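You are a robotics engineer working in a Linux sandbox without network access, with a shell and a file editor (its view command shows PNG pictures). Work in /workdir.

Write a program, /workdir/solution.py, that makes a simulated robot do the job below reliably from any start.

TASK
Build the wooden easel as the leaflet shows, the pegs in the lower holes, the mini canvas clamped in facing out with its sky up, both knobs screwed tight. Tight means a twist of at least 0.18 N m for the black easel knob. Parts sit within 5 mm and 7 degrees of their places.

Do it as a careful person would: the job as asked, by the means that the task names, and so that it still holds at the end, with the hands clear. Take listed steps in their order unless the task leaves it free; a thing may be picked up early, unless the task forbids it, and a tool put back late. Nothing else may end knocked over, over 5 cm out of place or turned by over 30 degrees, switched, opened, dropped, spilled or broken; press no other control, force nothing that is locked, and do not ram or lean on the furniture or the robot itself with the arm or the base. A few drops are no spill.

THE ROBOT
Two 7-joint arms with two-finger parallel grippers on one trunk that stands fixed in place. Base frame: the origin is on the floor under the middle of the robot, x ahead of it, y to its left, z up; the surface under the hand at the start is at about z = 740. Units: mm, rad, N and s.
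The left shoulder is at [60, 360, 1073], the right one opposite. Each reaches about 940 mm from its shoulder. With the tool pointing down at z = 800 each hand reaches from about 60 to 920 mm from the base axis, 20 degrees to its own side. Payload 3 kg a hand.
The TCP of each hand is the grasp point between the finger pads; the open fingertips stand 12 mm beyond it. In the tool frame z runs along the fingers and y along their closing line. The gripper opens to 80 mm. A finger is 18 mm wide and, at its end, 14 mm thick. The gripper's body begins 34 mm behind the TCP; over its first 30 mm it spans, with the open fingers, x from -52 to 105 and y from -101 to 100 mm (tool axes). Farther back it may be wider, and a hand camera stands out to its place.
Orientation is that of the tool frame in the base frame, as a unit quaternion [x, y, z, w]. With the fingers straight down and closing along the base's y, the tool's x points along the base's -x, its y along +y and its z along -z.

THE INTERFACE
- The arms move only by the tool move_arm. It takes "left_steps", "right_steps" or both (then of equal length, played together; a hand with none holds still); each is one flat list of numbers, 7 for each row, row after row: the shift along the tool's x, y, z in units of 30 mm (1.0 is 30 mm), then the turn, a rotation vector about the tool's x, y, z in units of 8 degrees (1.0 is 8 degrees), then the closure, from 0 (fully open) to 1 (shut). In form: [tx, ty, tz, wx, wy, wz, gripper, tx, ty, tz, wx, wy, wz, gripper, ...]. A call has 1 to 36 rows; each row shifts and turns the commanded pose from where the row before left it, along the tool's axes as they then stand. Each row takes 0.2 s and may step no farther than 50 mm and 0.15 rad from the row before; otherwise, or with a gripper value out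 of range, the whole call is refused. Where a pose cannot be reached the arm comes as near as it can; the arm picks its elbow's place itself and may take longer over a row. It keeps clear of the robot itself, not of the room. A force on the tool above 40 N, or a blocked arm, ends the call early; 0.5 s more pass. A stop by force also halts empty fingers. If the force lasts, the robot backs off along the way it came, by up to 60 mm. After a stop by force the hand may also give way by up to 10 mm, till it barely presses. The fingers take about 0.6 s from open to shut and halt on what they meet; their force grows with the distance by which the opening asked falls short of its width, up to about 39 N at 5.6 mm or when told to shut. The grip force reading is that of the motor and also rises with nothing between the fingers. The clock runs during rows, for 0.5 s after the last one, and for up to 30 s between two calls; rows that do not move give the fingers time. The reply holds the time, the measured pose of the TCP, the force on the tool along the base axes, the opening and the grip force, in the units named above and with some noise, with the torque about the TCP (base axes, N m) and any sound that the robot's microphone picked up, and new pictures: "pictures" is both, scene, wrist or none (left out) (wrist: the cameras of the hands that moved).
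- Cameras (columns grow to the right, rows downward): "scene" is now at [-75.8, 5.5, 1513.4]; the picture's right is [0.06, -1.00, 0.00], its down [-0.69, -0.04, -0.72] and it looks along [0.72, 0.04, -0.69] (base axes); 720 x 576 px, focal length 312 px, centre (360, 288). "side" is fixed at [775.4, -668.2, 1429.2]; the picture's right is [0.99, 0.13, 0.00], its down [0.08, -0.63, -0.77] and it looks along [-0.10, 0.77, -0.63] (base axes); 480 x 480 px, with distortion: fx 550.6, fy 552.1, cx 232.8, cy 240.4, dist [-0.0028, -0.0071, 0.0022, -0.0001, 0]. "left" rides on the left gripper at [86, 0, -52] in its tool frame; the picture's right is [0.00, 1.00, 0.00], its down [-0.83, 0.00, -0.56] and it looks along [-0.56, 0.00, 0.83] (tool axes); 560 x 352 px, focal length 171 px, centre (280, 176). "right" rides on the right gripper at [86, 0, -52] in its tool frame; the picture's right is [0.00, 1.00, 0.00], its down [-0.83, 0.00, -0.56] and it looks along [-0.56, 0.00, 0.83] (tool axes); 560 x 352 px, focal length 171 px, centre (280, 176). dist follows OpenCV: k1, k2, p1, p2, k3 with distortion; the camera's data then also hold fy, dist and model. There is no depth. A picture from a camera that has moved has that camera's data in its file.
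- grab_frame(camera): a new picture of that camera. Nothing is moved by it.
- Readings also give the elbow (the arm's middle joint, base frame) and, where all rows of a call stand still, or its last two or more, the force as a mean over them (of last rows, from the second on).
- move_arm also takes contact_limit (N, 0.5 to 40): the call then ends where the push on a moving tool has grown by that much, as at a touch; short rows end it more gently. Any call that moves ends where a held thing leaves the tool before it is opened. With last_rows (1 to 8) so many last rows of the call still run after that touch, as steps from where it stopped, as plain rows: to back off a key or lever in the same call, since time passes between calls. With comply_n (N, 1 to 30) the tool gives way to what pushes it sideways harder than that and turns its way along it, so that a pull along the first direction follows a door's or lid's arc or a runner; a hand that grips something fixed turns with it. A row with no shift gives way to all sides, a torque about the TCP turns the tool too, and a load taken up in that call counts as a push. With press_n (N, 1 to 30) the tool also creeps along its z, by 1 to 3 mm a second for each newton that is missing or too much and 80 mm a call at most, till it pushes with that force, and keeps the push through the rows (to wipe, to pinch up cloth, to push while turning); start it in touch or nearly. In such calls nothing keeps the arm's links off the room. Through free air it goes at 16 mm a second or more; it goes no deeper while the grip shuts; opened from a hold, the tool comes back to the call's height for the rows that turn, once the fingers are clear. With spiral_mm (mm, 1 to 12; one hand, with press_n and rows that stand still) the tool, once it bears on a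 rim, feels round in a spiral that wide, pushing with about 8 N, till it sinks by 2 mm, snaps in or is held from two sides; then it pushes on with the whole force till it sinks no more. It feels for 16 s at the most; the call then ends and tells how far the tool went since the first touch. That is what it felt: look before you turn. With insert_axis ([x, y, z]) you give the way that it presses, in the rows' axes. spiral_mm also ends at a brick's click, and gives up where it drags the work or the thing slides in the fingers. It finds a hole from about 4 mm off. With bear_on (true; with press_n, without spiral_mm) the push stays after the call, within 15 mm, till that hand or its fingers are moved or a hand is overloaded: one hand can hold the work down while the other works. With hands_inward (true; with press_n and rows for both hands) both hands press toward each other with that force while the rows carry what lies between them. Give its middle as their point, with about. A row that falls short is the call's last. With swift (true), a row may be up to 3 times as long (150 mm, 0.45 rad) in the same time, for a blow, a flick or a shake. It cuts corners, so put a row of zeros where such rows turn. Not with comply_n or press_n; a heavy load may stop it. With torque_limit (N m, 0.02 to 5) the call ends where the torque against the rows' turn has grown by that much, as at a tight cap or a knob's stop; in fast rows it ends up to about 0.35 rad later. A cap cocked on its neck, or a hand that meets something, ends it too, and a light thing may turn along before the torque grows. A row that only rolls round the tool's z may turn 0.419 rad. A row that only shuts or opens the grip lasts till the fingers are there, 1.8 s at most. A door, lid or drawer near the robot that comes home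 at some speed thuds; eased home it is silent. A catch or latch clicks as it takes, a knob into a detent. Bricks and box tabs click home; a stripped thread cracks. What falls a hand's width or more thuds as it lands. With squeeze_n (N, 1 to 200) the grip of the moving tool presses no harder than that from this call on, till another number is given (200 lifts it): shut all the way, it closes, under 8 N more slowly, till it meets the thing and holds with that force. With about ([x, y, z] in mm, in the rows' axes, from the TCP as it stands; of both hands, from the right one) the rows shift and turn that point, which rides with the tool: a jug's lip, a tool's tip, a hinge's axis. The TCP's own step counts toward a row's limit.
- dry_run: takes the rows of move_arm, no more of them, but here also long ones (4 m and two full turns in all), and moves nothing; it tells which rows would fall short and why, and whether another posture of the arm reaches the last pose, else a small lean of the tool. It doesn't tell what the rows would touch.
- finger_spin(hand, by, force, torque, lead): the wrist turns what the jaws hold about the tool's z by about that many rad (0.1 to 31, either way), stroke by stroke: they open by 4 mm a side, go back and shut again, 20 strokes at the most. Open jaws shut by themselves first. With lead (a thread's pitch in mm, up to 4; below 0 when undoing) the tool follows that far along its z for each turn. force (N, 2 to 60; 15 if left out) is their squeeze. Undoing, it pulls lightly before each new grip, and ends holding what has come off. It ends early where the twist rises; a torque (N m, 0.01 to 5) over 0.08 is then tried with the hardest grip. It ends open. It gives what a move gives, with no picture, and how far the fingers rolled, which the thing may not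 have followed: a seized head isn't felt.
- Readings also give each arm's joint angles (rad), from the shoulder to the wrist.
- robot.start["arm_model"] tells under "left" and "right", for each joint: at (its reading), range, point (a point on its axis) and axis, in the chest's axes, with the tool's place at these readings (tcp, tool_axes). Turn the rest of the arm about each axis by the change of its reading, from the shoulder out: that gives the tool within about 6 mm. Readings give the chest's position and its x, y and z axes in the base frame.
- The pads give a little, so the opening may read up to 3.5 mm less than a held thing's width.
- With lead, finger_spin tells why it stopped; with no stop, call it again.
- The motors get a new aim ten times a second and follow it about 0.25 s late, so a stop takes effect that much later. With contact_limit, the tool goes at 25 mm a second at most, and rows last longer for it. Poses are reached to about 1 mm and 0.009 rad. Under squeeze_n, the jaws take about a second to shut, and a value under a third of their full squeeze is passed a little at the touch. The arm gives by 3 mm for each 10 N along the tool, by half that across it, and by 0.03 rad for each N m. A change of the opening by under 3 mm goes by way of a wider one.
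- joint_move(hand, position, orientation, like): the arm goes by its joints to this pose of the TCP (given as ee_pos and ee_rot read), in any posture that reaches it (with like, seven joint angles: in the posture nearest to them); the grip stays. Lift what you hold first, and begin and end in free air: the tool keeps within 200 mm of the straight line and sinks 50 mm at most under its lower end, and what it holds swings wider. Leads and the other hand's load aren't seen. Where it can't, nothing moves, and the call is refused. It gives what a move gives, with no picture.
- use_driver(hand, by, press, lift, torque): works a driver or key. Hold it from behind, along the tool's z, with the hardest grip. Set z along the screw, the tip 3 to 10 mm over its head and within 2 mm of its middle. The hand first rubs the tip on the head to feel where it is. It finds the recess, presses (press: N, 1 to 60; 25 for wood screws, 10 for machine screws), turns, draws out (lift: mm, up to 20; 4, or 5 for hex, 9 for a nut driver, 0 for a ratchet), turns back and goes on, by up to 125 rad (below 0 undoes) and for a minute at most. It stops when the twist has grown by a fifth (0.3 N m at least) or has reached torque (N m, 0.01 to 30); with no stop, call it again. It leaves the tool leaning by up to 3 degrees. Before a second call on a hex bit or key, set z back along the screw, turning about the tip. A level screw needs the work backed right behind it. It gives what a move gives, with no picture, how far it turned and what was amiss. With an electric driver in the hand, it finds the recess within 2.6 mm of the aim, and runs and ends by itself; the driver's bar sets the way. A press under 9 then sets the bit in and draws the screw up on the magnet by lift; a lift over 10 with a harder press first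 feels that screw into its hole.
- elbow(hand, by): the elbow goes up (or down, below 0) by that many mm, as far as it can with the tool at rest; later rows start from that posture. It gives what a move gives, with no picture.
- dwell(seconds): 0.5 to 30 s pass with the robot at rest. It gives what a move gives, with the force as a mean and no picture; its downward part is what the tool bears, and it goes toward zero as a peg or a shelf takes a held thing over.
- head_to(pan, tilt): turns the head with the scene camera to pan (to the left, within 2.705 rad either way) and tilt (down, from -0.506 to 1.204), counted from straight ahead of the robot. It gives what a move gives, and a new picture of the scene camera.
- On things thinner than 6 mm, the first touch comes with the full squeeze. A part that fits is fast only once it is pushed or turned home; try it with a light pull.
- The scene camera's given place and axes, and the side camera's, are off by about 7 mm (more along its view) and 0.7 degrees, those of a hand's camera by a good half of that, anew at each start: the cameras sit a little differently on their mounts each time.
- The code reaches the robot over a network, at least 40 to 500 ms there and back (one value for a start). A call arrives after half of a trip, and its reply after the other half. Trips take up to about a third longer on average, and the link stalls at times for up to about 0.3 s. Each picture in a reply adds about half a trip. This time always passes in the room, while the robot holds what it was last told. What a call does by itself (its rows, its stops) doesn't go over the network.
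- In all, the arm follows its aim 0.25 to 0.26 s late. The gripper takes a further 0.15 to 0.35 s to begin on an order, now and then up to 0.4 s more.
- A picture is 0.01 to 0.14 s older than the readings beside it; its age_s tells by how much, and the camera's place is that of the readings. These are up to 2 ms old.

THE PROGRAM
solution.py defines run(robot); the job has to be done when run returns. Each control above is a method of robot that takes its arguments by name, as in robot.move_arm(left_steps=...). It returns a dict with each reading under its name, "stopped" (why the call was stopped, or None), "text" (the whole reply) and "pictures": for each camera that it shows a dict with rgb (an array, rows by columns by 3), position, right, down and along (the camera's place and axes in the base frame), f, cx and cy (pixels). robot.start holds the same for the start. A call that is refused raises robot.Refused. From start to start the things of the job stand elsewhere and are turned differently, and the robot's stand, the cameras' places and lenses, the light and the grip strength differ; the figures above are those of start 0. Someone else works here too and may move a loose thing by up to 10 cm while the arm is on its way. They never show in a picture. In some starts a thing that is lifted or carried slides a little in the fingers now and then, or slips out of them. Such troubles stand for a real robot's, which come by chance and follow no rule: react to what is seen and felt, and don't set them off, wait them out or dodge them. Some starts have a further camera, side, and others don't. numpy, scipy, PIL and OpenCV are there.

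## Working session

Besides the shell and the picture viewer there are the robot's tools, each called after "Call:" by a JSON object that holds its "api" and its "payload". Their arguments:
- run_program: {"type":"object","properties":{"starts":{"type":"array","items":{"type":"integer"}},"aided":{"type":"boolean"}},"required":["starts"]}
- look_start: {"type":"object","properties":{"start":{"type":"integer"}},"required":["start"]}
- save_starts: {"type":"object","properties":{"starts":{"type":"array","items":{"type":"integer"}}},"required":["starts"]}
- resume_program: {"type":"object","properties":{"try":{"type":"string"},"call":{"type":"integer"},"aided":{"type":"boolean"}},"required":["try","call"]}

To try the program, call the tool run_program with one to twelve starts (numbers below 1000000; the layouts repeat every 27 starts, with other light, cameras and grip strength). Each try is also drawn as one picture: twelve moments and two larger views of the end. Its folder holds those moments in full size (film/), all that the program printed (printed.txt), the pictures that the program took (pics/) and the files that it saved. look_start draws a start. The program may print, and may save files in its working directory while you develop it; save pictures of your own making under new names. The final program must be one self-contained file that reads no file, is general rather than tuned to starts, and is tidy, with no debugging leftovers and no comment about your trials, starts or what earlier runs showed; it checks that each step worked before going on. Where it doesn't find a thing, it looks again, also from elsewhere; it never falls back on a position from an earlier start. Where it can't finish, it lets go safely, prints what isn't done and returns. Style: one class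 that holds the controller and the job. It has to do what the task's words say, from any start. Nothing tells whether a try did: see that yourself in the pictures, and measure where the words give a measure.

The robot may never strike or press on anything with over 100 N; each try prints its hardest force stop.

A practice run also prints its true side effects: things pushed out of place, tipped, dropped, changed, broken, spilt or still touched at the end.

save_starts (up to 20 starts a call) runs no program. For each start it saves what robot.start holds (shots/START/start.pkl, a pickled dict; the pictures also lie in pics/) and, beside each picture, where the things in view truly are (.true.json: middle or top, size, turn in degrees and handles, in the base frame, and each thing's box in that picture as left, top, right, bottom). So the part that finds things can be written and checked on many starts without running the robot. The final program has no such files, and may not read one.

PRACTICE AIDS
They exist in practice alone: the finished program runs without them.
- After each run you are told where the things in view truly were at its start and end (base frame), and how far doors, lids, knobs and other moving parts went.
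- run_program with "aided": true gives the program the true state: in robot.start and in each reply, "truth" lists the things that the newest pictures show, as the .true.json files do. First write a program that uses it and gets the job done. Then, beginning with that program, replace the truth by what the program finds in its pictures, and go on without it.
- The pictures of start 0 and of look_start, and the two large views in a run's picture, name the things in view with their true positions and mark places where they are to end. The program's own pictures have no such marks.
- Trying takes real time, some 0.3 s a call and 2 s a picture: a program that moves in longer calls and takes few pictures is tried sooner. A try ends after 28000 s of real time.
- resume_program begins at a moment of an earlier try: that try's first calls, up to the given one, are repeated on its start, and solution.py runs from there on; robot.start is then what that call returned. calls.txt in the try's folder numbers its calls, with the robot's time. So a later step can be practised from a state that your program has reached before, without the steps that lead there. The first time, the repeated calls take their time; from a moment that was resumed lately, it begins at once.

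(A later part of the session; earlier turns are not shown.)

```bash
cd /workdir; cat src/a_math.py src/b_parts.py src/c_looks.py
```

```text
import copy
import itertools
from types import SimpleNamespace

import cv2
import numpy as np
from scipy.spatial.transform import Rotation

# ---------------------------------------------------------------- poses (4 x 4, mm)

X, Y, Z = np.eye(3)


def unit(v):
    v = np.asarray(v, float)
    return v / np.linalg.norm(v, axis=-1, keepdims=True)


def pose(position=(0, 0, 0), rotation=np.eye(3)):
    T = np.eye(4)
    T[:3, :3], T[:3, 3] = rotation, position
    return T


def shift(x=0, y=0, z=0):
    return pose((x, y, z))


def turn(axis, degrees):
    return pose(rotation=Rotation.from_rotvec(unit(axis) * np.radians(degrees)).as_matrix())


def twist(v):
    """The pose given by a shift and a rotation vector."""
    return pose(v[:3], Rotation.from_rotvec(v[3:]).as_matrix())


def inverse(T):
    return pose(-T[:3, :3].T @ T[:3, 3], T[:3, :3].T)


def apply(T, points):
    return np.asarray(points, float) @ T[:3, :3].T + T[:3, 3]


def moved(T, by):
    """T shifted along the base axes."""
    return pose(T[:3, 3] + by, T[:3, :3])


def rotvec(R):
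    return Rotation.from_matrix(R).as_rotvec()


def turn_error(R):
    """Rotation vectors of many turns at once, for turns that are not near a half turn."""
    axes = (R - R.transpose(0, 2, 1))[:, (2, 0, 1), (1, 2, 0)]
    sines = np.linalg.norm(axes, axis=1) + 1e-12
    return axes * (np.arctan2(sines, np.einsum('nii->n', R) - 1) / sines)[:, None]


def apart(A, B):
    """Distance (mm) and angle (degrees) between two poses."""
    angle = 2 * np.arcsin(min(1, np.linalg.norm(A[:3, :3] - B[:3, :3]) / 8 ** 0.5))
    return np.linalg.norm(A[:3, 3] - B[:3, 3]), np.degrees(angle)


def heading(T):
    return np.degrees(np.arctan2(T[1, 0], T[0, 0]))


def between(A, B, step, degrees):
    """Evenly spaced poses from just after A up to B."""
    distance, angle = apart(A, B)
    n = int(max(1, np.ceil(distance / step), np.ceil(angle / degrees)))
    shares = np.arange(1, n + 1)[:, None] / n
    turns = Rotation.from_rotvec(shares * rotvec(A[:3, :3].T @ B[:3, :3])).as_matrix()
    return list(map(pose, A[:3, 3] + shares * (B[:3, 3] - A[:3, 3]), A[:3, :3] @ turns))


def through(corners, step, degrees):
    """Evenly spaced poses from just after the first corner through all the others."""
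    return [T for A, B in zip(corners, corners[1:]) if max(apart(A, B)) > 0.01
            for T in between(A, B, step, degrees)] or [corners[-1]]


DOWN = turn(Y, 180)     # the tool with its fingers straight down


# ---------------------------------------------------------------- boxes

def box(low, high, frame=np.eye(4)):
    """A box as its middle's pose and its half sizes."""
    low, high = np.array(low, float), np.array(high, float)
    return frame @ pose((low + high) / 2), np.abs(high - low) / 2


def placed(T, boxes):
    return [(T @ middle, half) for middle, half in boxes]


def box_gaps(A, a, B, b):
    """Gaps between pairs of boxes along their best separating axis."""
    R = np.einsum('nji,njk->nik', A[:, :3, :3], B[:, :3, :3])
    t = np.einsum('nji,nj->ni', A[:, :3, :3], B[:, :3, 3] - A[:, :3, 3])
    own = np.broadcast_to(np.eye(3), R.shape)
    other = R.transpose(0, 2, 1)
    crossed = np.cross(own[:, :, None], other[:, None]).reshape(-1, 9, 3)
    axes = np.concatenate([own, other, crossed], 1)
    length = np.linalg.norm(axes, axis=2)
    gaps = (np.abs(axes @ t[..., None]) - np.abs(axes) @ a[..., None]
            - np.abs(axes @ R) @ b[..., None])[..., 0]
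    return np.where(length > 1e-3, gaps / np.maximum(length, 1e-3), -np.inf).max(1)


def point_gaps(points, boxes):
    """Distances from points (..., 3) to each of the boxes."""
    B, half = map(np.array, zip(*boxes))
    origin = np.einsum('bji,bj->bi', B[:, :3, :3], B[:, :3, 3])
    x, y, z = (np.abs(points @ B[:, :3, i].T - origin[:, i]) - half[:, i] for i in range(3))
    outside = np.sqrt(np.maximum(x, 0) ** 2 + np.maximum(y, 0) ** 2 + np.maximum(z, 0) ** 2)
    return outside + np.minimum(np.maximum(np.maximum(x, y), z), 0)


def within(boxes, points, reach):
    """Those of the boxes that may come within reach of the points."""
    B, half = map(np.array, zip(*boxes))
    extent = (np.abs(B[:, :3, :3]) @ half[..., None])[..., 0] + reach
    points = points.reshape(-1, 3)
    near = ((B[:, :3, 3] + extent > points.min(0)) & (B[:, :3, 3] - extent < points.max(0))).all(1)
    return list(itertools.compress(boxes, near))


def clearance(frames, body, obstacles, far=40.0):
    """For each of the frames, the least gap between the body's boxes and the obstacles."""
    frames = np.asarray(frames).reshape(-1, 4, 4)
    least = np.full(len(frames), float(far))
    A, a = map(np.array, zip(*body))
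    A, radii = frames[:, None] @ A, np.linalg.norm(a, axis=1)
    obstacles = obstacles and within(obstacles, A[..., :3, 3], radii.max() + far)
    if obstacles:
        B, b = map(np.array, zip(*obstacles))
        k, i, j = np.nonzero(point_gaps(A[..., :3, 3], obstacles) - radii[:, None] < far)
        np.minimum.at(least, k, box_gaps(A[k, i], a[i], B[j], b[j]))
    return least


# ---------------------------------------------------------------- the arms

def arm_from_model(model, chest):
    axes = unit(model['axis']) @ chest[:3, :3].T
    low, high = np.array(model['range']).T
    return SimpleNamespace(
        at=np.array(model['at']), low=low, high=high, axes=axes,
        skew=np.array([np.cross(np.eye(3), axis) for axis in axes]),
        points=apply(chest, model['point']),
        tool=chest @ pose(model['tcp'], np.array(model['tool_axes']).T))


def forward(arm, Q):
    """Tool poses, joint points and joint axes for the postures Q (n x 7)."""
    angle = (np.atleast_2d(Q) - arm.at)[..., None, None]
    steps = np.zeros(angle.shape[:2] + (4, 4))
    steps[..., :3, :3] = (np.eye(3) + np.sin(angle) * arm.skew
                          + (1 - np.cos(angle)) * (arm.skew @ arm.skew))
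    steps[..., :3, 3] = arm.points - (steps[..., :3, :3] @ arm.points[..., None])[..., 0]
    steps[..., 3, 3] = 1
    for i in range(1, 7):
        steps[:, i] = steps[:, i - 1] @ steps[:, i]
    points = (steps[..., :3, :3] @ arm.points[..., None])[..., 0] + steps[..., :3, 3]
    axes = (steps[..., :3, :3] @ arm.axes[..., None])[..., 0]
    return steps[:, 6] @ arm.tool, points, axes


def joint_room(arm, Q):
    """How far the postures are from the nearest joint limit or from a stretched elbow."""
    room = np.minimum(Q - arm.low, arm.high - Q)
    return np.minimum(room.min(-1), Q[..., 3] - STRETCHED)


STRETCHED = 0.47    # the elbow's reading at which the arm is longest


def solve(arm, targets, Q, rounds=40, ease=0.0):
    """Damped least squares from the postures Q; ease pulls them away from the joint limits."""
    Q = np.array(np.atleast_2d(Q), float)
    targets = np.broadcast_to(targets, (len(Q), 4, 4))
    low = np.where(np.arange(7) == 3, STRETCHED, arm.low)
    middle, span = (low + arm.high) / 2, (arm.high - low) / 2
    for i in range(rounds):
        tools, points, axes = forward(arm, Q)
        error = np.c_[(targets[:, :3, 3] - tools[:, :3, 3]) / 300,
                      turn_error(targets[:, :3, :3] @ tools[:, :3, :3].transpose(0, 2, 1))]
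        reached = np.linalg.norm(error, axis=1) < 1.5e-3
        easing = ease and i < rounds - 10
        if reached.all() and not easing:
            break
        J = np.concatenate([np.cross(axes, tools[:, None, :3, 3] - points) / 300, axes], 2)
        pull = -ease * ((Q - middle) / span) ** 3 if easing else 0 * Q
        error = error - np.einsum('nij,ni->nj', J, pull)
        normal = J.transpose(0, 2, 1) @ J + 1e-3 * np.eye(6)
        step = pull + (J @ np.linalg.solve(normal, error[..., None]))[..., 0]
        step *= np.minimum(1, 0.4 / (np.abs(step).max(1, keepdims=True) + 1e-9))
        Q = np.clip(Q + step, low, arm.high)
    return Q, reached


def link_spheres(arm, Q):
    """Middles (n x m x 3) and radii of spheres that cover the arm up to the flange."""
    tools, points, axes = forward(arm, Q)
    shoulder, elbow, wrist, across = points[:, 1], points[:, 3], points[:, 5], axes[:, 5]
    tcp, z = tools[:, :3, 3], tools[:, :3, 2]
    spheres = [(0.5 * (shoulder + elbow), 85), (elbow, 110)]
    spheres += [(wrist + t * (elbow - wrist), 85) for t in (0.75, 0.55)]
    spheres += [(wrist + t * (elbow - wrist) + side * across, 55)
                for t in (0.35, 0.17, 0) for side in (-75, 0, 75)]
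    spheres += [(tcp - back * z, radius) for back, radius in ((135, 48), (165, 48), (200, 52), (240, 52))]
    return np.stack([s[0] for s in spheres], 1), np.array([s[1] for s in spheres], float)


def finger_boxes(opening):
    boxes = []
    for side in (1, -1):
        pad = opening / 2
        boxes.append(box((-9, side * pad, -6), (9, side * (pad + 14), 12)))
        boxes.append(box((-10, side * (pad + 1), -16), (10, side * (pad + 20), -6)))
        boxes.append(box((-10.5, side * (pad + 1), -34), (10.5, side * (pad + 26), -16)))
    return boxes


PALM = [box((-22, -102, -70), (22, 102, -34)), box((-32, -102, -112), (32, 102, -70)),
        box((76, -14, -88), (114, 14, -50)), box((25, -6, -100), (80, 6, -72)),
        box((-53, -14, -86), (-22, 14, -46)), box((-30, -90, -135), (30, 90, -105))]


# ---------------------------------------------------------------- the parts
# Each part has its own frame: x along its length, its front towards -y, z = 0 at its foot.

RAIL = shift(0, 12, 56.4) @ turn(X, -10)    # the top of the base's rail; z runs up the uprights
SOCKET = 30.0                               # depth of the rail's sockets
SIDES = (60, -60)                           # where the uprights stand along the rail
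PEG_HOLE = 62 - SOCKET                      # heights above the rail ...
LEDGE_SEAT = PEG_HOLE + 7
CANVAS_SEAT = LEDGE_SEAT + 16
CLAMP_SEAT = CANVAS_SEAT + 127 - 7
CROWN_SEAT = 236 - SOCKET
KNOB_SEAT = CROWN_SEAT + 12
STUD_TIP = 260 - SOCKET

BLOCKS = {
    'base': [box((-120, -80, 0), (120, 80, 16)), box((-110, -20, -44), (110, 20, 0), RAIL)],
    'upright': [box((-8, -8, 0), (8, 8, 230)), box((-5.5, -5.5, 0), (5.5, 5.5, 236))],
    'trough': [box((-100, -2, 0), (100, 34, 14)), box((-100, -34, 0), (100, 34, 4)),
               box((-100, -34, 0), (100, -28.5, 14))],
    'ledge': [box((-110, -26.5, 0), (110, 26.5, 16)), box((-110, -26.5, 0), (110, -18.5, 23))],
    'clamp': [box((-82, -26.5, 7), (82, 26.5, 23)), box((-82, -26.5, 0), (82, -18.5, 23))],
    'crown': [box((-85, -12, 0), (85, 12, 12))],
    'canvas': [box((-89, -8, 0), (89, 8, 127))],
    'block': [box((-90, -20, 0), (90, 20, 32))],
    'stand': [box((-60, -40, 0), (60, 40, 12)), box((-60, 10, 0), (60, 20, 34)),
              box((-60, -20, 0), (60, -10, 34))],
    'peg': [], 'knob': [],
}
RODS = {    # radius, bottom and top of what is round about a part's z
    'upright': [(3, 236, 260)], 'peg': [(3, 0, 28), (7, 28, 48)], 'knob': [(7.5, 0, 6), (13.4, 6, 20)],
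}
SOLIDS = {kind: boxes + [box((-r, -r, low), (r, r, high)) for r, low, high in RODS.get(kind, ())]
          for kind, boxes in BLOCKS.items()}
CORES = {kind: boxes + [box((-0.72 * r, -0.72 * r, low), (0.72 * r, 0.72 * r, high), turn(Z, angle))
                        for r, low, high in RODS.get(kind, ()) for angle in (0, 45)]
         for kind, boxes in BLOCKS.items()}


def bulk(kind):
    """The largest box of a part."""
    return max(CORES[kind], key=lambda solid: solid[1].prod())


def loop(points):
    points = np.array(points, float)
    return list(zip(points, np.roll(points, -1, 0)))


def loft(*loops):
    """The edges of polygons with equally many corners, and those that join them."""
    joins = [pair for a, b in zip(loops, loops[1:]) for pair in zip(np.array(a), np.array(b))]
    return sum(map(loop, loops), joins)


def profile(length, corners):
    return loft(*[[(x, y, z) for y, z in corners] for x in (-length / 2, length / 2)])


def slab(length, width, height):
    return profile(length, [(-width / 2, 0), (width / 2, 0), (width / 2, height), (-width / 2, height)])


def square(size, x, y, z):
    return [(x + a * size / 2, y + b * size / 2, z) for a, b in ((1, 1), (-1, 1), (-1, -1), (1, -1))]


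def circle(radius, frame):
    angles = np.arange(12) * np.pi / 6
    return loop(apply(frame, 1.02 * radius * np.c_[np.cos(angles), np.sin(angles), 0 * angles]))


def slots(y, *heights):
    return [edge for x in SIDES for z in heights for edge in loop(square(17.5, x, y, z))]


EDGES = {
    'base': slab(240, 160, 16) + [apply(RAIL, edge) for edge in (
        profile(220, [(-20, -44.5), (20, -37.5), (20, 0), (-20, 0)])
        + loop(square(16.8, 60, 0, 0)) + loop(square(16.8, -60, 0, 0)))],
    'upright': loft(square(16, 0, 0, 0), square(16, 0, 0, 230), square(11, 0, 0, 236)) + [
        edge for y in (-8, 8) for z in (62, 84) for edge in circle(3.3, shift(0, y, z) @ turn(X, 90))],
    'trough': slots(16, 0, 14) + profile(200, [
        (-34, 0), (34, 0), (34, 14), (-2, 14), (-2, 4), (-28.5, 4), (-28.5, 14), (-34, 14)]),
    'ledge': slots(9.5, 0, 16) + profile(220, [
        (-26.5, 0), (26.5, 0), (26.5, 16), (-18.5, 16), (-18.5, 23), (-26.5, 23)]),
    'clamp': slots(9.5, 7, 23) + profile(164, [
        (-26.5, 0), (-18.5, 0), (-18.5, 7), (26.5, 7), (26.5, 23), (-26.5, 23)]),
    'crown': slab(170, 24, 12) + [edge for x in SIDES for z in (0, 12) for edge in circle(4, shift(x, 0, z))],
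    'canvas': slab(178, 16, 127),
    'block': slab(180, 40, 32) + circle(3.75, shift(-68, 0, 32)) + circle(3.75, shift(-23, 0, 32)),
    'stand': profile(120, [(-40, 0), (40, 0), (40, 12), (20, 12), (20, 34), (10, 34), (10, 12),
                           (-10, 12), (-10, 34), (-20, 34), (-20, 12), (-40, 12)]),
    'peg': [], 'knob': [],
}


def edge_points(kind, eye, spacing):
    """Points on a part's edges, as seen from eye, with the edges' directions."""
    edges = list(EDGES[kind])
    for radius, low, high in RODS.get(kind, ()):
        toward = np.degrees(np.arctan2(eye[1], eye[0]))
        aside = np.degrees(np.arccos(min(1, radius / np.hypot(*eye[:2]))))
        edges += [apply(turn(Z, toward + side * aside), [(radius, 0, low), (radius, 0, high)])
                  for side in (1, -1)]
        for z, faces in ((low, eye[2] < low), (high, eye[2] > high)):
            edges += [(a, b) for a, b in circle(radius, shift(z=z))
                      if faces or (a + b)[:2] @ eye[:2] > 2 * radius ** 2]
    start, end = np.array(edges, float).transpose(1, 0, 2)
    counts = np.ceil(np.linalg.norm(end - start, axis=1) / spacing).astype(int)
    edge = np.repeat(np.arange(len(counts)), counts)
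    along = (np.arange(len(edge)) - (np.cumsum(counts) - counts)[edge] + 0.5) / counts[edge]
    return start[edge] + along[:, None] * (end - start)[edge], unit(end - start)[edge]


def lattice(boxes, counts=(2, 2, 2), inset=0.0):
    """Points spread through the boxes; by default their corners."""
    grid = np.array(list(itertools.product(*[np.linspace(-1, 1, n) for n in counts])))
    return np.concatenate([apply(middle, grid * np.maximum(half - inset, 0)) for middle, half in boxes])


def grown(boxes, by):
    return [(middle, half + by) for middle, half in boxes]


def hidden(eye, points, boxes):
    """Whether one of the boxes lies between the eye and each of the points."""
    blocked = np.zeros(len(points), bool)
    for middle, half in boxes:
        origin = (eye - middle[:3, 3]) @ middle[:3, :3]
        rays = middle[:3, :3].T @ (points - eye).T + 1e-9
        first, second = (-half - origin)[:, None] / rays, (half - origin)[:, None] / rays
        enter, leave = np.minimum(first, second).max(0), np.maximum(first, second).min(0)
        blocked |= (enter < leave) & (enter < 1) & (enter > 0)
    return blocked


# ---------------------------------------------------------------- the leaflet's steps

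def leaflet_step(kind, seat, top, gate, feel, force, turns=(0,), aside=0):
    """A part's seat in the rail's frame. Along the seat's z, the part may first touch at the height
    top and is caught below the height gate; feel is the spacing of the search for that opening."""
    return SimpleNamespace(kind=kind, seat=seat, top=top, gate=gate, feel=feel, force=force,
                           turns=turns, aside=aside)


ROUND = range(0, 360, 30)
STEPS = [
    *[leaflet_step('upright', shift(x, 0, -SOCKET), SOCKET, 20, 2, 12, (0, 180)) for x in SIDES],
    leaflet_step('trough', shift(0, -16, 0), STUD_TIP, 194, 3, 6),
    *[leaflet_step('peg', shift(x, 20, PEG_HOLE) @ turn(X, 90), 28, 21, 1.5, 3, (90, 270)) for x in SIDES],
    leaflet_step('ledge', shift(0, -9.5, LEDGE_SEAT), STUD_TIP - LEDGE_SEAT, 194 - LEDGE_SEAT, 3, 6),
    leaflet_step('canvas', shift(0, -18, CANVAS_SEAT), 7, 3.5, 2, 4, aside=-15),
    leaflet_step('clamp', shift(0, -9.5, CLAMP_SEAT), STUD_TIP - 7 - CLAMP_SEAT, 12, 3, 6),
    leaflet_step('crown', shift(0, 0, CROWN_SEAT), STUD_TIP - CROWN_SEAT, 17, 1.3, 6, (0, 180)),
    *[leaflet_step('knob', shift(x, 0, KNOB_SEAT), STUD_TIP - KNOB_SEAT, 8.5, 1.3, 3, ROUND) for x in SIDES],
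]
FEELING = [(0, 0)] + [(r * np.cos(a), r * np.sin(a)) for r, n in ((1, 6), (2, 12))
                      for a in np.pi / 2 + np.arange(n) * 2 * np.pi / n]


def built(count):
    """The boxes, in the base's frame, of the parts that so many steps put on it."""
    return [solid for step in STEPS[:count] for solid in placed(RAIL @ step.seat, SOLIDS[step.kind])]


# ---------------------------------------------------------------- ways to take hold of the parts

def hold(pose, opening, width, cost, lift=45, mode='firm', fits=True):
    """The tool's pose in a part's frame; fits tells whether the part may be fitted from this grip."""
    return SimpleNamespace(pose=pose, opening=opening, width=width, cost=cost, lift=lift, mode=mode, fits=fits)


def from_above(x, y, floor, roll, tilt):
    """The tool, tilted about its closing line, with its fingertips just above the floor."""
    depth = 12 * np.cos(np.radians(tilt)) + 9 * abs(np.sin(np.radians(tilt)))
    return shift(x, y, floor + depth + 1.4) @ DOWN @ turn(Z, roll) @ turn(Y, tilt)


def across(y, floor, opening, width, places, tilts, frame=np.eye(4), **more):
    """Grips across a part's width, at places along its length."""
    return [hold(frame @ from_above(x, y, floor, roll, tilt), opening, width, 0.6 * abs(x) + abs(tilt), **more)
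            for x in places for roll in (0, 180) for tilt in tilts]


def pressing(top, y=0, frame=np.eye(4)):
    """Open fingertips on a part's top, to slide it over the table."""
    return [hold(frame @ shift(0, y, top) @ DOWN @ turn(Z, roll) @ turn(Y, sign * tilt)
                 @ shift(9 * sign * np.sign(tilt), 0, -12), 40, 40, tilt, 0, 'press')
            for roll in (90, -90) for tilt in (0, 20, 35, 50) for sign in {1, 1 - 2 * bool(tilt)}]


LYING = [turn(Z, roll) @ shift(-8, 0, 0) @ turn(Y, 90) for roll in (0, 90, 180, 270)]   # an upright's sides
GRIPS = {
    'base': across(0, -27, 62, 39.8, [0], (0, 20, -20, 35, -35), RAIL, lift=8),
    'upright': [hold(side @ from_above(-112, 0, 0, roll, tilt), opening, 15.3, cost + 10 * (tilt != 28), fits=tilt == 28)
                for side in LYING for opening, cost in ((30, 0), (22, 15))
                for roll, tilt in ((180, 28), (180, 0), (0, 0))],
    'trough': across(-31.2, 4, 17, 5.3, (0, 20, -20), (0, 15, -15)),
    'ledge': across(-22.5, 16, 18, 8.8, (0, 20, -20), (0, 15, -15)),
    'clamp': across(0, 6, 64, 52.6, (0, 20, -20), (0, 15, -15, 30, -30)),
    'crown': across(0, 0, 38, 22.9, (0, 30, -30), (0, 20, -20, 35, -35)),
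    'canvas': across(0, 107, 34, 15.7, (0, 30, -30), (0, 20, -20, 35, -35, 50, -50)),
    'peg': [hold(shift(z=42) @ DOWN @ turn(Y, tilt), 26, 13.2, abs(tilt))
            for tilt in (0, 15, -15, 30, -30, 45, 60, 75)],
    'knob': [hold(shift(z=16) @ DOWN, 40, 26.5, 0)],
}
SPINS = {'peg': range(0, 360, 15), 'knob': ROUND}    # turns about z that change nothing
DRAGS = {
    'base': [hold(RAIL @ shift(x, 0, -13) @ turn(X, 10 + lean) @ DOWN @ turn(Z, roll) @ turn(Y, tilt),
                  66, 42, 0.4 * abs(x) + abs(tilt) + 2 * abs(lean + 10), 0, 'soft')
             for x in (0, 45, -45, 90, -90) for roll in (0, 180) for tilt in (0, 25, -25, 45, -45)
             for lean in (-10, 5, 20, -25)],
    'upright': [each for side in LYING for each in pressing(16, 0, side @ shift(-115))],
    'trough': pressing(14, 10), 'ledge': pressing(16), 'clamp': pressing(23), 'crown': pressing(12),
}


# ---------------------------------------------------------------- how the parts look

COLOUR = {'base': 'wood', 'upright': 'wood', 'ledge': 'wood', 'crown': 'wood', 'block': 'thing',
          'stand': 'thing', 'trough': 'teal', 'clamp': 'dark', 'peg': 'dark', 'knob': 'black',
          'canvas': 'thing'}
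PAINTING = [(lattice([box((-70, 8 * side, low), (70, 8 * side, high))], (9, 1, 3)), colour, side * Y)
            for low, high, paint in ((88, 112, 'dark'), (35, 43, 'teal'))       # the sky and the sea
            for side, colour in ((-1, paint), (1, 'plain'))]
HALOS = {kind: np.array([edge[0] for edge in circle(radius, shift(z=z))])       # free space round small parts
         for kind, radius, z in (('knob', 26, 18), ('peg', 20, 40))}


def resting(frame, length, width, height, turns=(0, 180), colour=None):
    """A way to lie on the table: the part's frame, and a level section to look for."""
    return SimpleNamespace(frames=[turn(Z, angle) @ frame for angle in turns],
                           length=length, width=width, height=height, colour=colour)


RESTS = {
    'base': [resting(shift(), 240, 160, 14)],
    'upright': [resting(shift(118, 0, 8) @ turn(Y, -90) @ turn(Z, roll), 236, 16, 12) for roll in (0, 90)],
    'trough': [resting(shift(), 200, 68, 10)],
    'ledge': [resting(shift(), 220, 53, 14)],
    'clamp': [resting(shift(), 164, 53, 20)],
    'crown': [resting(shift(), 170, 24, 10, [0])],
    'block': [resting(shift(), 180, 40, 28, [0])],
    'stand': [resting(shift(), 120, 80, 10, [0])],
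    'canvas': [resting(shift(z=z), 178, 16, z + 126, colour='white') for z in (12, 0)],
    'peg': [resting(shift(), 14, 14, 40, [0])],
    'knob': [resting(shift(z=z), 26, 26, z + 17, [0]) for z in (32, 0)],
}


def ramp(values, start, end):
    return np.clip((values - start) / (end - start), 0, 1)


def tones(image):
    """Red and blue against green, and the brightness, all as logarithms."""
    red, green, blue = np.log(cv2.GaussianBlur(image, (0, 0), 0.7) + 10).transpose(2, 0, 1)
    return np.dstack([red - green, blue - green, green])


def colour_maps(tone):
    """How well each pixel fits each kind of surface, from its tones relative to the table's."""
    a, b, light = tone.transpose(2, 0, 1)
    warm, red = a - b, a + 0.72 * b
    thing = ramp(np.hypot(a, b), 0.08, 0.15)
    grey = thing * ramp(warm, 0.7, 0.5) * ramp(np.abs(red), 0.14, 0.08)
    teal, dark = ramp(a, -0.15, -0.3), ramp(warm, 0.25, 0.45) * ramp(red, 0.05, 0.11)
    return {'thing': thing, 'teal': teal, 'dark': dark, 'plain': (1 - teal) * (1 - dark),
            'wood': ramp(warm, 0.35, 0.5) * ramp(red, 0.11, 0.05) * ramp(red, -0.25, -0.18),
            'black': grey * ramp(light, 0.2, -0.1), 'white': grey * ramp(light, -0.1, 0.2)}


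def read(image, pixels, how=cv2.INTER_LINEAR):
    pixels = np.atleast_2d(pixels).astype(np.float32)
    shape = pixels.shape[:-1]
    if pixels.size == 0:
        return np.zeros(shape + image.shape[2:], np.float32)
    values = cv2.remap(image, pixels.reshape(len(pixels), -1, 2), None, how, borderMode=cv2.BORDER_REPLICATE)
    return values.reshape(shape + image.shape[2:])


def contrast(image, pixels, normals, reach):
    """Offsets along the normals, in half pixels, and the strength of an edge at each."""
    offsets = np.arange(-reach - 0.5, reach + 0.75, 0.5)
    line = pixels[:, None] + offsets[:, None] * normals[:, None]
    aside = normals[:, None, ::-1] * (0.8, -0.8)
    colours = sum(read(image, line + k * aside, cv2.INTER_CUBIC) for k in (-1, 0, 1)) / 3
    change = np.linalg.norm(colours[:, 2:] - colours[:, :-2], axis=2)
    return offsets[1:-1], change / (colours.mean((1, 2))[:, None] + 40)


def nearest_edge(offsets, strength):
    """For each line of strengths, the place of its likeliest peak and the peak's height."""
    before, at, after = strength[:, :-2], strength[:, 1:-1], strength[:, 2:]
    merit = (at >= before) * (at > after) * np.sqrt(at) * np.exp(-(offsets[1:-1] / offsets[-1]) ** 2)
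    best = np.arange(len(at)), merit.argmax(1)
    before, at, after = before[best], at[best], after[best]
    place = offsets[1:-1][best[1]] + 0.25 * (before - after) / np.minimum(before - 2 * at + after, -1e-6)
    return np.where(merit[best] > 0, place, 0), np.where(merit[best] > 0, at, 0)


def rectangles(evidence, length, width, count):
    """Column, row and angle of the rectangles that are most filled and least surrounded."""
    rows, columns = evidence.shape
    size = int(np.hypot(rows, columns))
    inner = np.round([length, width]).astype(int) | 1
    outer = inner + 8
    found = []
    for angle in range(0, 180, 3 if length > 1.2 * width else 180):
        M = cv2.getRotationMatrix2D((columns / 2, rows / 2), angle, 1)
        M[:, 2] += (size - columns) / 2, (size - rows) / 2
        turned = cv2.warpAffine(evidence, M, (size, size))
        inside, around = (cv2.boxFilter(turned, -1, tuple(map(int, k)), normalize=False) for k in (inner, outer))
        score = inside / inner.prod() - (around - inside) / (outer.prod() - inner.prod())
        for _ in range(count):
            _, best, _, at = cv2.minMaxLoc(score)
            found.append((best, *cv2.invertAffineTransform(M) @ (*at, 1), angle))
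            cv2.rectangle(score, np.subtract(at, outer // 2), np.add(at, outer // 2), -1, -1)
    kept = []
    for score, column, row, angle in sorted(found, reverse=True):
        if score > 0.12 and all(np.hypot(column - c, row - r) > 0.25 * length + 4 for c, r, _ in kept):
            kept.append((column, row, angle))
    return kept[:count]


def tiles(mask, left=0, top=0):
    """Rectangles (left, top, right, bottom) that cover a mask closely."""
    if not mask.any():
        return []
    x, y, width, height = cv2.boundingRect(mask)
    mask, left, top = mask[y:y + height, x:x + width].copy(), left + x, top + y
    if (mask == 0).sum() < max(120, 0.15 * mask.size):
        return [(left, top, left + width, top + height)]
    if width > height:
        return tiles(mask[:, :width // 2], left, top) + tiles(mask[:, width // 2:], left + width // 2, top)
    return tiles(mask[:height // 2], left, top) + tiles(mask[height // 2:], left, top + height // 2)
```

```bash
cd /workdir; cat src/m_motion.py
```

```text
# ---------------------------------------------------------------- the controller

HANDS = ('left', 'right')
OTHER = {'left': 'right', 'right': 'left'}
OUTWARD = {'left': 1, 'right': -1}
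CELL, GRID_CORNER, GRID_SIZE = 2.0, np.array([440.0, -700.0]), (330, 800)    # the map of the table
TABLE = 740.0
TABLETOP = [box((480, -1500, TABLE - 200), (1400, 900, TABLE))]
HOVER = shift(0, 0, -45)    # where the hand waits before a grip
STATIONS = {    # places of a hand's camera for a survey: x, y, height, bearing, tilt
    'left': [(520, 380, 320, 0, 0), (520, 80, 320, 0, 10), (680, 130, 290, -90, 34),
             (850, 130, 300, 180, 30), (860, 400, 300, 180, 30), (660, 540, 300, -90, 20)],
    'right': [(520, -330, 320, 0, 0), (520, -60, 320, 0, 10), (680, -120, 290, 90, 34),
              (850, -130, 300, 180, 30), (870, -380, 300, 180, 30), (640, -400, 300, 90, 25)]}
FIXTURES = ('stand', 'block')
FOUND = 0.25        # how well the pictures must bear out a part


class Easel:
    """Finds the parts with the hands' cameras and builds the easel. A step that does not work
    raises RuntimeError; the robot then clears its hands, looks again and repeats the step."""

    def __init__(self, robot):
        self.robot = robot
        start = robot.start
        chest = pose(start['chest position'], np.array(start['chest axes']).T)
        self.arm = {hand: arm_from_model(start['arm_model'][hand], chest) for hand in HANDS}
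        self.held, self.in_tool, self.grip = (dict.fromkeys(HANDS) for _ in range(3))
        self.note(start)
        self.aim = dict(self.tool)
        self.opening = dict.fromkeys(HANDS, 80.0)
        self.parts = [SimpleNamespace(kind=kind, pose=None, seat=None) for kind in (
            'base trough ledge clamp canvas stand knob knob block upright upright crown peg peg').split()]
        self.base = self.parts[0]
        self.room = [box((500, -900, TABLE), (1100, 900, TABLE + 160)),     # until the table is mapped
                     box((1000, -900, TABLE), (1200, 900, TABLE + 310))]
        self.outline = None
        self.mounting = dict.fromkeys(HANDS, shift())
        self.table_tone = {}
        self.surveys = 0
        self.reserve = 0.01     # how near a joint may come to its limit

    # ------------------------------------------------------------ readings and rows

    def note(self, reply):
        self.reply = reply
        self.tool = {hand: pose(reply[hand + '_ee_pos'],
                                Rotation.from_quat(reply[hand + '_ee_rot']).as_matrix())
                     for hand in HANDS}
        self.joints = {hand: np.array(reply[hand + '_joint angles']) for hand in HANDS}
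        self.width = {hand: reply[hand + '_grip_width'] for hand in HANDS}
        for hand, part in self.held.items():
            if part:
                self.place(part, self.tool[hand] @ self.in_tool[hand])
        return reply

    def drive(self, hand, poses, **options):
        """Runs the tool through the poses, one row each. Tells whether it got to the end."""
        for first in range(0, len(poses), 36):
            rows, at = [], self.aim[hand]
            for T in poses[first:first + 36]:
                step, at = inverse(at) @ T, T
                rows += [*step[:3, 3] / 30, *np.degrees(rotvec(step[:3, :3])) / 8,
                         1 - self.opening[hand] / 80]
            steps = {hand + '_steps': [float(value) for value in rows]}
            reply = self.note(self.robot.move_arm(pictures='none', **steps, **options))
            distance, angle = apart(self.tool[hand], at)
            arrived = not reply['stopped'] and distance < 9 and angle < 4
            self.aim[hand] = at if arrived else self.tool[hand]
            if self.held[hand] and self.width[hand] < self.grip[hand].width / 2:
                part, self.held[hand] = self.held[hand], None
                self.place(part, None)
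                raise RuntimeError('the %s slipped out of the fingers' % part.kind)
            if not arrived:
                return False
        return True

    def line(self, hand, goal, step=20, degrees=5, **options):
        return self.drive(hand, between(self.aim[hand], goal, step, degrees), **options)

    def settle(self, hand, goal, tolerance=0.5):
        """Steps on till the measured pose, not just the commanded one, is at the goal."""
        for _ in range(3):
            distance, angle = apart(self.tool[hand], goal)
            if distance < tolerance and angle < 0.3:
                break
            self.aim[hand] = self.tool[hand]
            self.line(hand, goal)

    def fingers(self, hand, opening, **options):
        self.opening[hand] = float(np.clip(opening, 0, 80))
        self.drive(hand, [self.aim[hand]], **options)

    # ------------------------------------------------------------ where things are

    def known(self, but=()):
        return [part for part in self.parts
                if part.pose is not None and not any(part is other for other in but)]

    def loose(self, kind):
        return [part for part in self.known() if part.kind == kind and part.seat is None]

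    def group(self, part):
        """The part and, if it is the base, all that has been fitted to it."""
        return [part] + [other for other in self.parts if part is self.base and other.seat is not None]

    def place(self, part, T):
        part.pose = T
        for other in self.group(part)[1:]:
            other.pose = None if T is None else T @ RAIL @ other.seat

    def shape(self, part):
        return SOLIDS[part.kind] + [solid for other in self.group(part)[1:]
                                    for solid in placed(RAIL @ other.seat, SOLIDS[other.kind])]

    def solids(self, parts):
        return [solid for part in parts for solid in placed(part.pose, SOLIDS[part.kind])]

    def surroundings(self, part):
        return self.room + self.solids(self.known(self.group(part)))

    def obstacles(self, hand, but=()):
        """Everything on the table that the hand does not hold, and the other arm."""
        held = self.group(self.held[hand]) if self.held[hand] else []
        return self.room + self.solids(self.known([*but, *held])) + self.arm_boxes(OTHER[hand])

    def arm_boxes(self, hand):
        middles, radii = link_spheres(self.arm[hand], self.joints[hand])
        boxes = [(pose(middle), np.full(3, 0.85 * r)) for middle, r in zip(middles[0], radii)]
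        return boxes + placed(self.tool[hand], PALM + finger_boxes(self.width[hand]))

    def body(self, hand):
        part = self.held[hand]
        if part is None:
            return PALM + finger_boxes(self.opening[hand])
        return PALM + finger_boxes(self.width[hand]) + placed(self.in_tool[hand], self.shape(part))

    def inside_table(self, points):
        """How far each point lies within the table's outline."""
        edges = unit(np.roll(self.outline, -1, 0) - self.outline)
        return ((points[..., None, :2] - self.outline) * edges[:, ::-1] * (-1, 1)).sum(-1).min(-1)

    # ------------------------------------------------------------ planning the arms' ways

    def link_gaps(self, hand, Q, obstacles):
        middles, radii = link_spheres(self.arm[hand], Q)
        return (point_gaps(middles, within(obstacles, middles, 140) + TABLETOP).min(-1) - radii).min(-1)

    def postures(self, hand, targets):
        """For each target, postures that reach it, and how much joint room each has."""
        arm, targets = self.arm[hand], np.asarray(targets).reshape(-1, 4, 4)
        seeds = np.array([[0, 0.4, 0, 1.8, wrist, 1.0, roll]
                          for wrist in (-1.8, 0, 1.8) for roll in (-2.6, -0.8, 1.0)])
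        Q = np.tile(seeds, (len(targets), 1, 1))
        way = targets[:, :3, 3] - 200 * targets[:, :3, 2] - arm.points[1]
        Q[..., 0] = (np.arctan2(way[:, 1], way[:, 0]) * arm.axes[0, 2])[:, None]
        Q, reached = solve(arm, np.repeat(targets, len(seeds), 0), Q.reshape(-1, 7), 45, 0.12)
        room = np.where(reached, joint_room(arm, Q), -1)
        if reached.any():
            room[reached] = np.minimum(room[reached], self.link_gaps(hand, Q[reached], self.obstacles(hand)) / 25)
        return Q.reshape(len(targets), -1, 7), room.reshape(len(targets), -1)

    def follow(self, hand, paths, start):
        """The postures that the arm goes through along each path, and whether it can."""
        arm, length = self.arm[hand], max(map(len, paths))
        poses = np.array([path + path[-1:] * (length - len(path)) for path in paths])
        Q, track = np.broadcast_to(start, (len(paths), 7)), []
        possible, least = np.ones(len(paths), bool), np.minimum(self.reserve, joint_room(arm, Q) - 0.01)
        for i in range(length):
            after, reached = solve(arm, poses[:, i], Q, 8)
            possible &= reached & (np.abs(after - Q).max(1) < 0.7) & (joint_room(arm, after) > least)
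            Q = after
            track.append(Q)
        return poses, np.stack(track, 1), possible

    def candidates(self, hand, goal):
        """Paths to the goal: over arches of several heights, with the turns that suit the joints."""
        arm, start, now = self.arm[hand], self.aim[hand], self.joints[hand]
        Q, room = self.postures(hand, [goal])
        ends = []
        for i in np.argsort(np.abs(Q[0] - now).sum(1)):
            if room[0, i] > 0 and all(np.abs(Q[0, i] - q).max() > 0.8 for q in ends):
                ends.append(Q[0, i])
        swings = [[start, goal]] + [
            [start, *forward(arm, now + np.linspace(0, 1, 5)[1:-1, None] * (q - now))[0], goal] for q in ends[:3]]
        top = max(start[2, 3], goal[2, 3])
        for swing, lift, pull in itertools.product(swings, (0, 40, 100, 170, 260), (0, 0.6)):
            corners = [T[:3, 3] + (top + lift - T[2, 3]) * (Z + pull * unit((arm.points[1] - T[:3, 3]) * (1, 1, 0)))
                       for T in (start, goal)]
            stations = [pose(at, T[:3, :3]) for at, T in zip(np.linspace(*corners, len(swing)), swing)]
            yield through([start, *stations, goal], 28 if self.held[hand] else 35, 7)

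    def route(self, hand, goal, then=()):
        """Rows through free air to the goal, from which the arm can go on through `then`."""
        paths = list(self.candidates(hand, goal))
        poses, track, possible = self.follow(hand, paths, self.joints[hand])
        _, onward, goes_on = self.follow(hand, [through([goal, *then], 30, 7)] * len(paths), track[:, -1])
        obstacles, body = self.obstacles(hand), self.body(hand)
        needed = [min(12, clearance([self.aim[hand], goal], body, boxes).min() - 1.5)
                  for boxes in (obstacles, TABLETOP)]
        best = np.inf, None
        for k in sorted(np.nonzero(possible & goes_on)[0], key=lambda k: len(paths[k])):
            n = len(paths[k])
            if n > best[0]:
                break
            gaps = [clearance(poses[k, :n], body, boxes) for boxes in (obstacles, TABLETOP)]
            links = self.link_gaps(hand, np.r_[track[k, :n], onward[k]], obstacles)
            if (np.min(gaps, 1) < needed).any() or links.min() < min(0, links[0] - 1):
                continue
            room = joint_room(self.arm[hand], np.r_[track[k, n // 4:], onward[k]]).min()
            cost = (n + 0.5 * np.maximum(30 - np.min([*gaps, links[:n] + 15], 0), 0).sum()
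                    + 150 * max(0.3 - room, 0))
            if self.held[hand]:
                middles = (poses[k, :n] @ self.in_tool[hand] @ bulk(self.held[hand].kind)[0])[:, :3, 3]
                cost += 0.1 * np.maximum(30 - self.inside_table(middles), 0).sum()
            if cost < best[0]:
                best = cost, paths[k]
        return best[1]

    def travel(self, hand, goal, then=()):
        path = self.route(hand, goal, then)
        if path is None:
            raise RuntimeError('the %s hand finds no way' % hand)
        if not self.drive(hand, path):
            raise RuntimeError('the %s hand was stopped on its way' % hand)

    def rest(self, hand):
        """Puts the arm out of the way, in its plain posture."""
        goal = shift(430, 430 * OUTWARD[hand], TABLE + 330) @ DOWN
        if max(apart(self.aim[hand], goal)) < 5:
            return
        for back in (0, 70, 140, 210):
            start = self.aim[hand] @ shift(z=-back)
            goals = (goal, pose(goal[:3, 3], start[:3, :3]), goal @ turn(Z, 150), goal @ turn(Z, -150))
            trial, out = self.imagine(), through([self.aim[hand], start], 25, 5)
            trial.reserve = self.reserve
            if back and not trial.slide(hand, out):
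                break
            path = next(filter(None, (trial.route(hand, T) for T in goals)), None)
            if path:
                path = out * bool(back) + path
                break
        if not path or not self.drive(hand, path):
            raise RuntimeError('the %s hand cannot get clear' % hand)
        posture = solve(self.arm[hand], goal, [0, 0, 0, 2.2, 0, 1.0, 0])[0][0]
        if np.abs(posture - self.joints[hand]).max() > 0.3:
            self.note(self.robot.joint_move(
                hand=hand, position=goal[:3, 3].tolist(), like=posture.tolist(),
                orientation=Rotation.from_matrix(goal[:3, :3]).as_quat().tolist()))
            self.aim[hand] = self.tool[hand]

    # ------------------------------------------------------------ choosing hand, grip and way

    def imagine(self, more_room=()):
        """A copy of the controller to plan with."""
        trial = copy.copy(self)
        for name in ('aim', 'joints', 'opening', 'width', 'held', 'in_tool'):
            setattr(trial, name, dict(getattr(self, name)))
        trial.room, trial.reserve = self.room + list(more_room), 0.06
        return trial

    def ease(self, hand, part, poses, grips):
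        """The cost of holding the part at each pose with each grip; infinite where the hand cannot."""
        tools = np.array(poses)[:, None] @ np.array([grip.pose for grip in grips])
        openings = np.array([grip.opening for grip in grips])
        obstacles, gaps = self.obstacles(hand, [part]), np.zeros(tools.shape[:2])
        for opening in set(openings):
            body, alike = PALM + finger_boxes(opening), tools[:, openings == opening]
            gaps[:, openings == opening] = np.min(
                [clearance(alike, body, obstacles, 10), clearance(alike @ HOVER, body, obstacles, 10),
                 8 * clearance(alike, body, TABLETOP, 2)], 0).reshape(len(poses), -1)
        costs = np.where(gaps > 1, 4 * np.maximum(10 - gaps, 0), np.inf)
        free = np.isfinite(costs)
        if free.any():
            Q, room = self.postures(hand, tools[free])
            hovers = np.repeat(tools[free] @ HOVER, Q.shape[1], 0)
            Q, reached = solve(self.arm[hand], hovers, Q.reshape(-1, 7), 6)
            room = np.minimum(room, np.where(reached, joint_room(self.arm[hand], Q), -1).reshape(room.shape)).max(1)
            costs[free] += np.where(room > 0.05, 150 * np.maximum(0.35 - room, 0), np.inf)
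        return costs

    def slide(self, hand, path, but=()):
        """In imagination: runs the hand through the poses. Tells whether it can, without touching."""
        track, possible = self.follow(hand, [path], self.joints[hand])[1:]
        body, obstacles = PALM + finger_boxes(self.width[hand]), self.obstacles(hand, but)
        gaps = clearance([self.aim[hand], *path], body, obstacles, 3)
        self.aim[hand], self.joints[hand] = path[-1], track[0, -1]
        return possible[0] and gaps.min() > min(1, gaps[0] - 0.5)

    def glide(self, hand, tools, part):
        """In imagination: goes through free air to the first pose and straight on through the others."""
        path = self.route(hand, tools[0], tools[1:])
        return path and self.slide(hand, path + through(tools, 15, 5), [part])

    def rehearse(self, plan):
        trial, hand, grip = self.imagine(), plan.hand, plan.grip
        at = plan.part.pose @ plan.spin @ grip.pose
        trial.opening[hand] = trial.width[hand] = grip.opening
        if not trial.glide(hand, [at @ HOVER, at, moved(at, grip.lift * Z)], plan.part):
            return False
        trial.held[hand], trial.in_tool[hand], trial.width[hand] = plan.part, inverse(grip.pose), grip.width
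        return trial.glide(hand, [T @ grip.pose for T in plan.way.poses], plan.part)

    def choose(self, part, grips, ways):
        """The best hand, grip and way; a way lists the part's poses from free air to its place."""
        spins = [turn(Z, angle) for angle in SPINS.get(part.kind, [0])]
        plans = []
        for hand in HANDS if grips and ways else ():
            taking = self.ease(hand, part, part.pose @ spins, grips) + [grip.cost for grip in grips]
            best = [i for i in np.argsort(taking.min(0))[:10] if taking[:, i].min() < np.inf]
            if best:
                placing = self.ease(hand, part, [way.poses[-1] for way in ways], [grips[i] for i in best])
                plans += [SimpleNamespace(part=part, hand=hand, grip=grips[i], way=way, spin=spins[k],
                                          cost=taking[k, i] + cost + way.cost)
                          for way, costs in zip(ways, placing) for i, cost in zip(best, costs)
                          for k in np.nonzero(taking[:, i] + cost < np.inf)[0]]
        plans.sort(key=lambda plan: plan.cost)
        return next(filter(self.rehearse, plans[:8] + plans[8::len(plans) // 20 + 1]), None)
```

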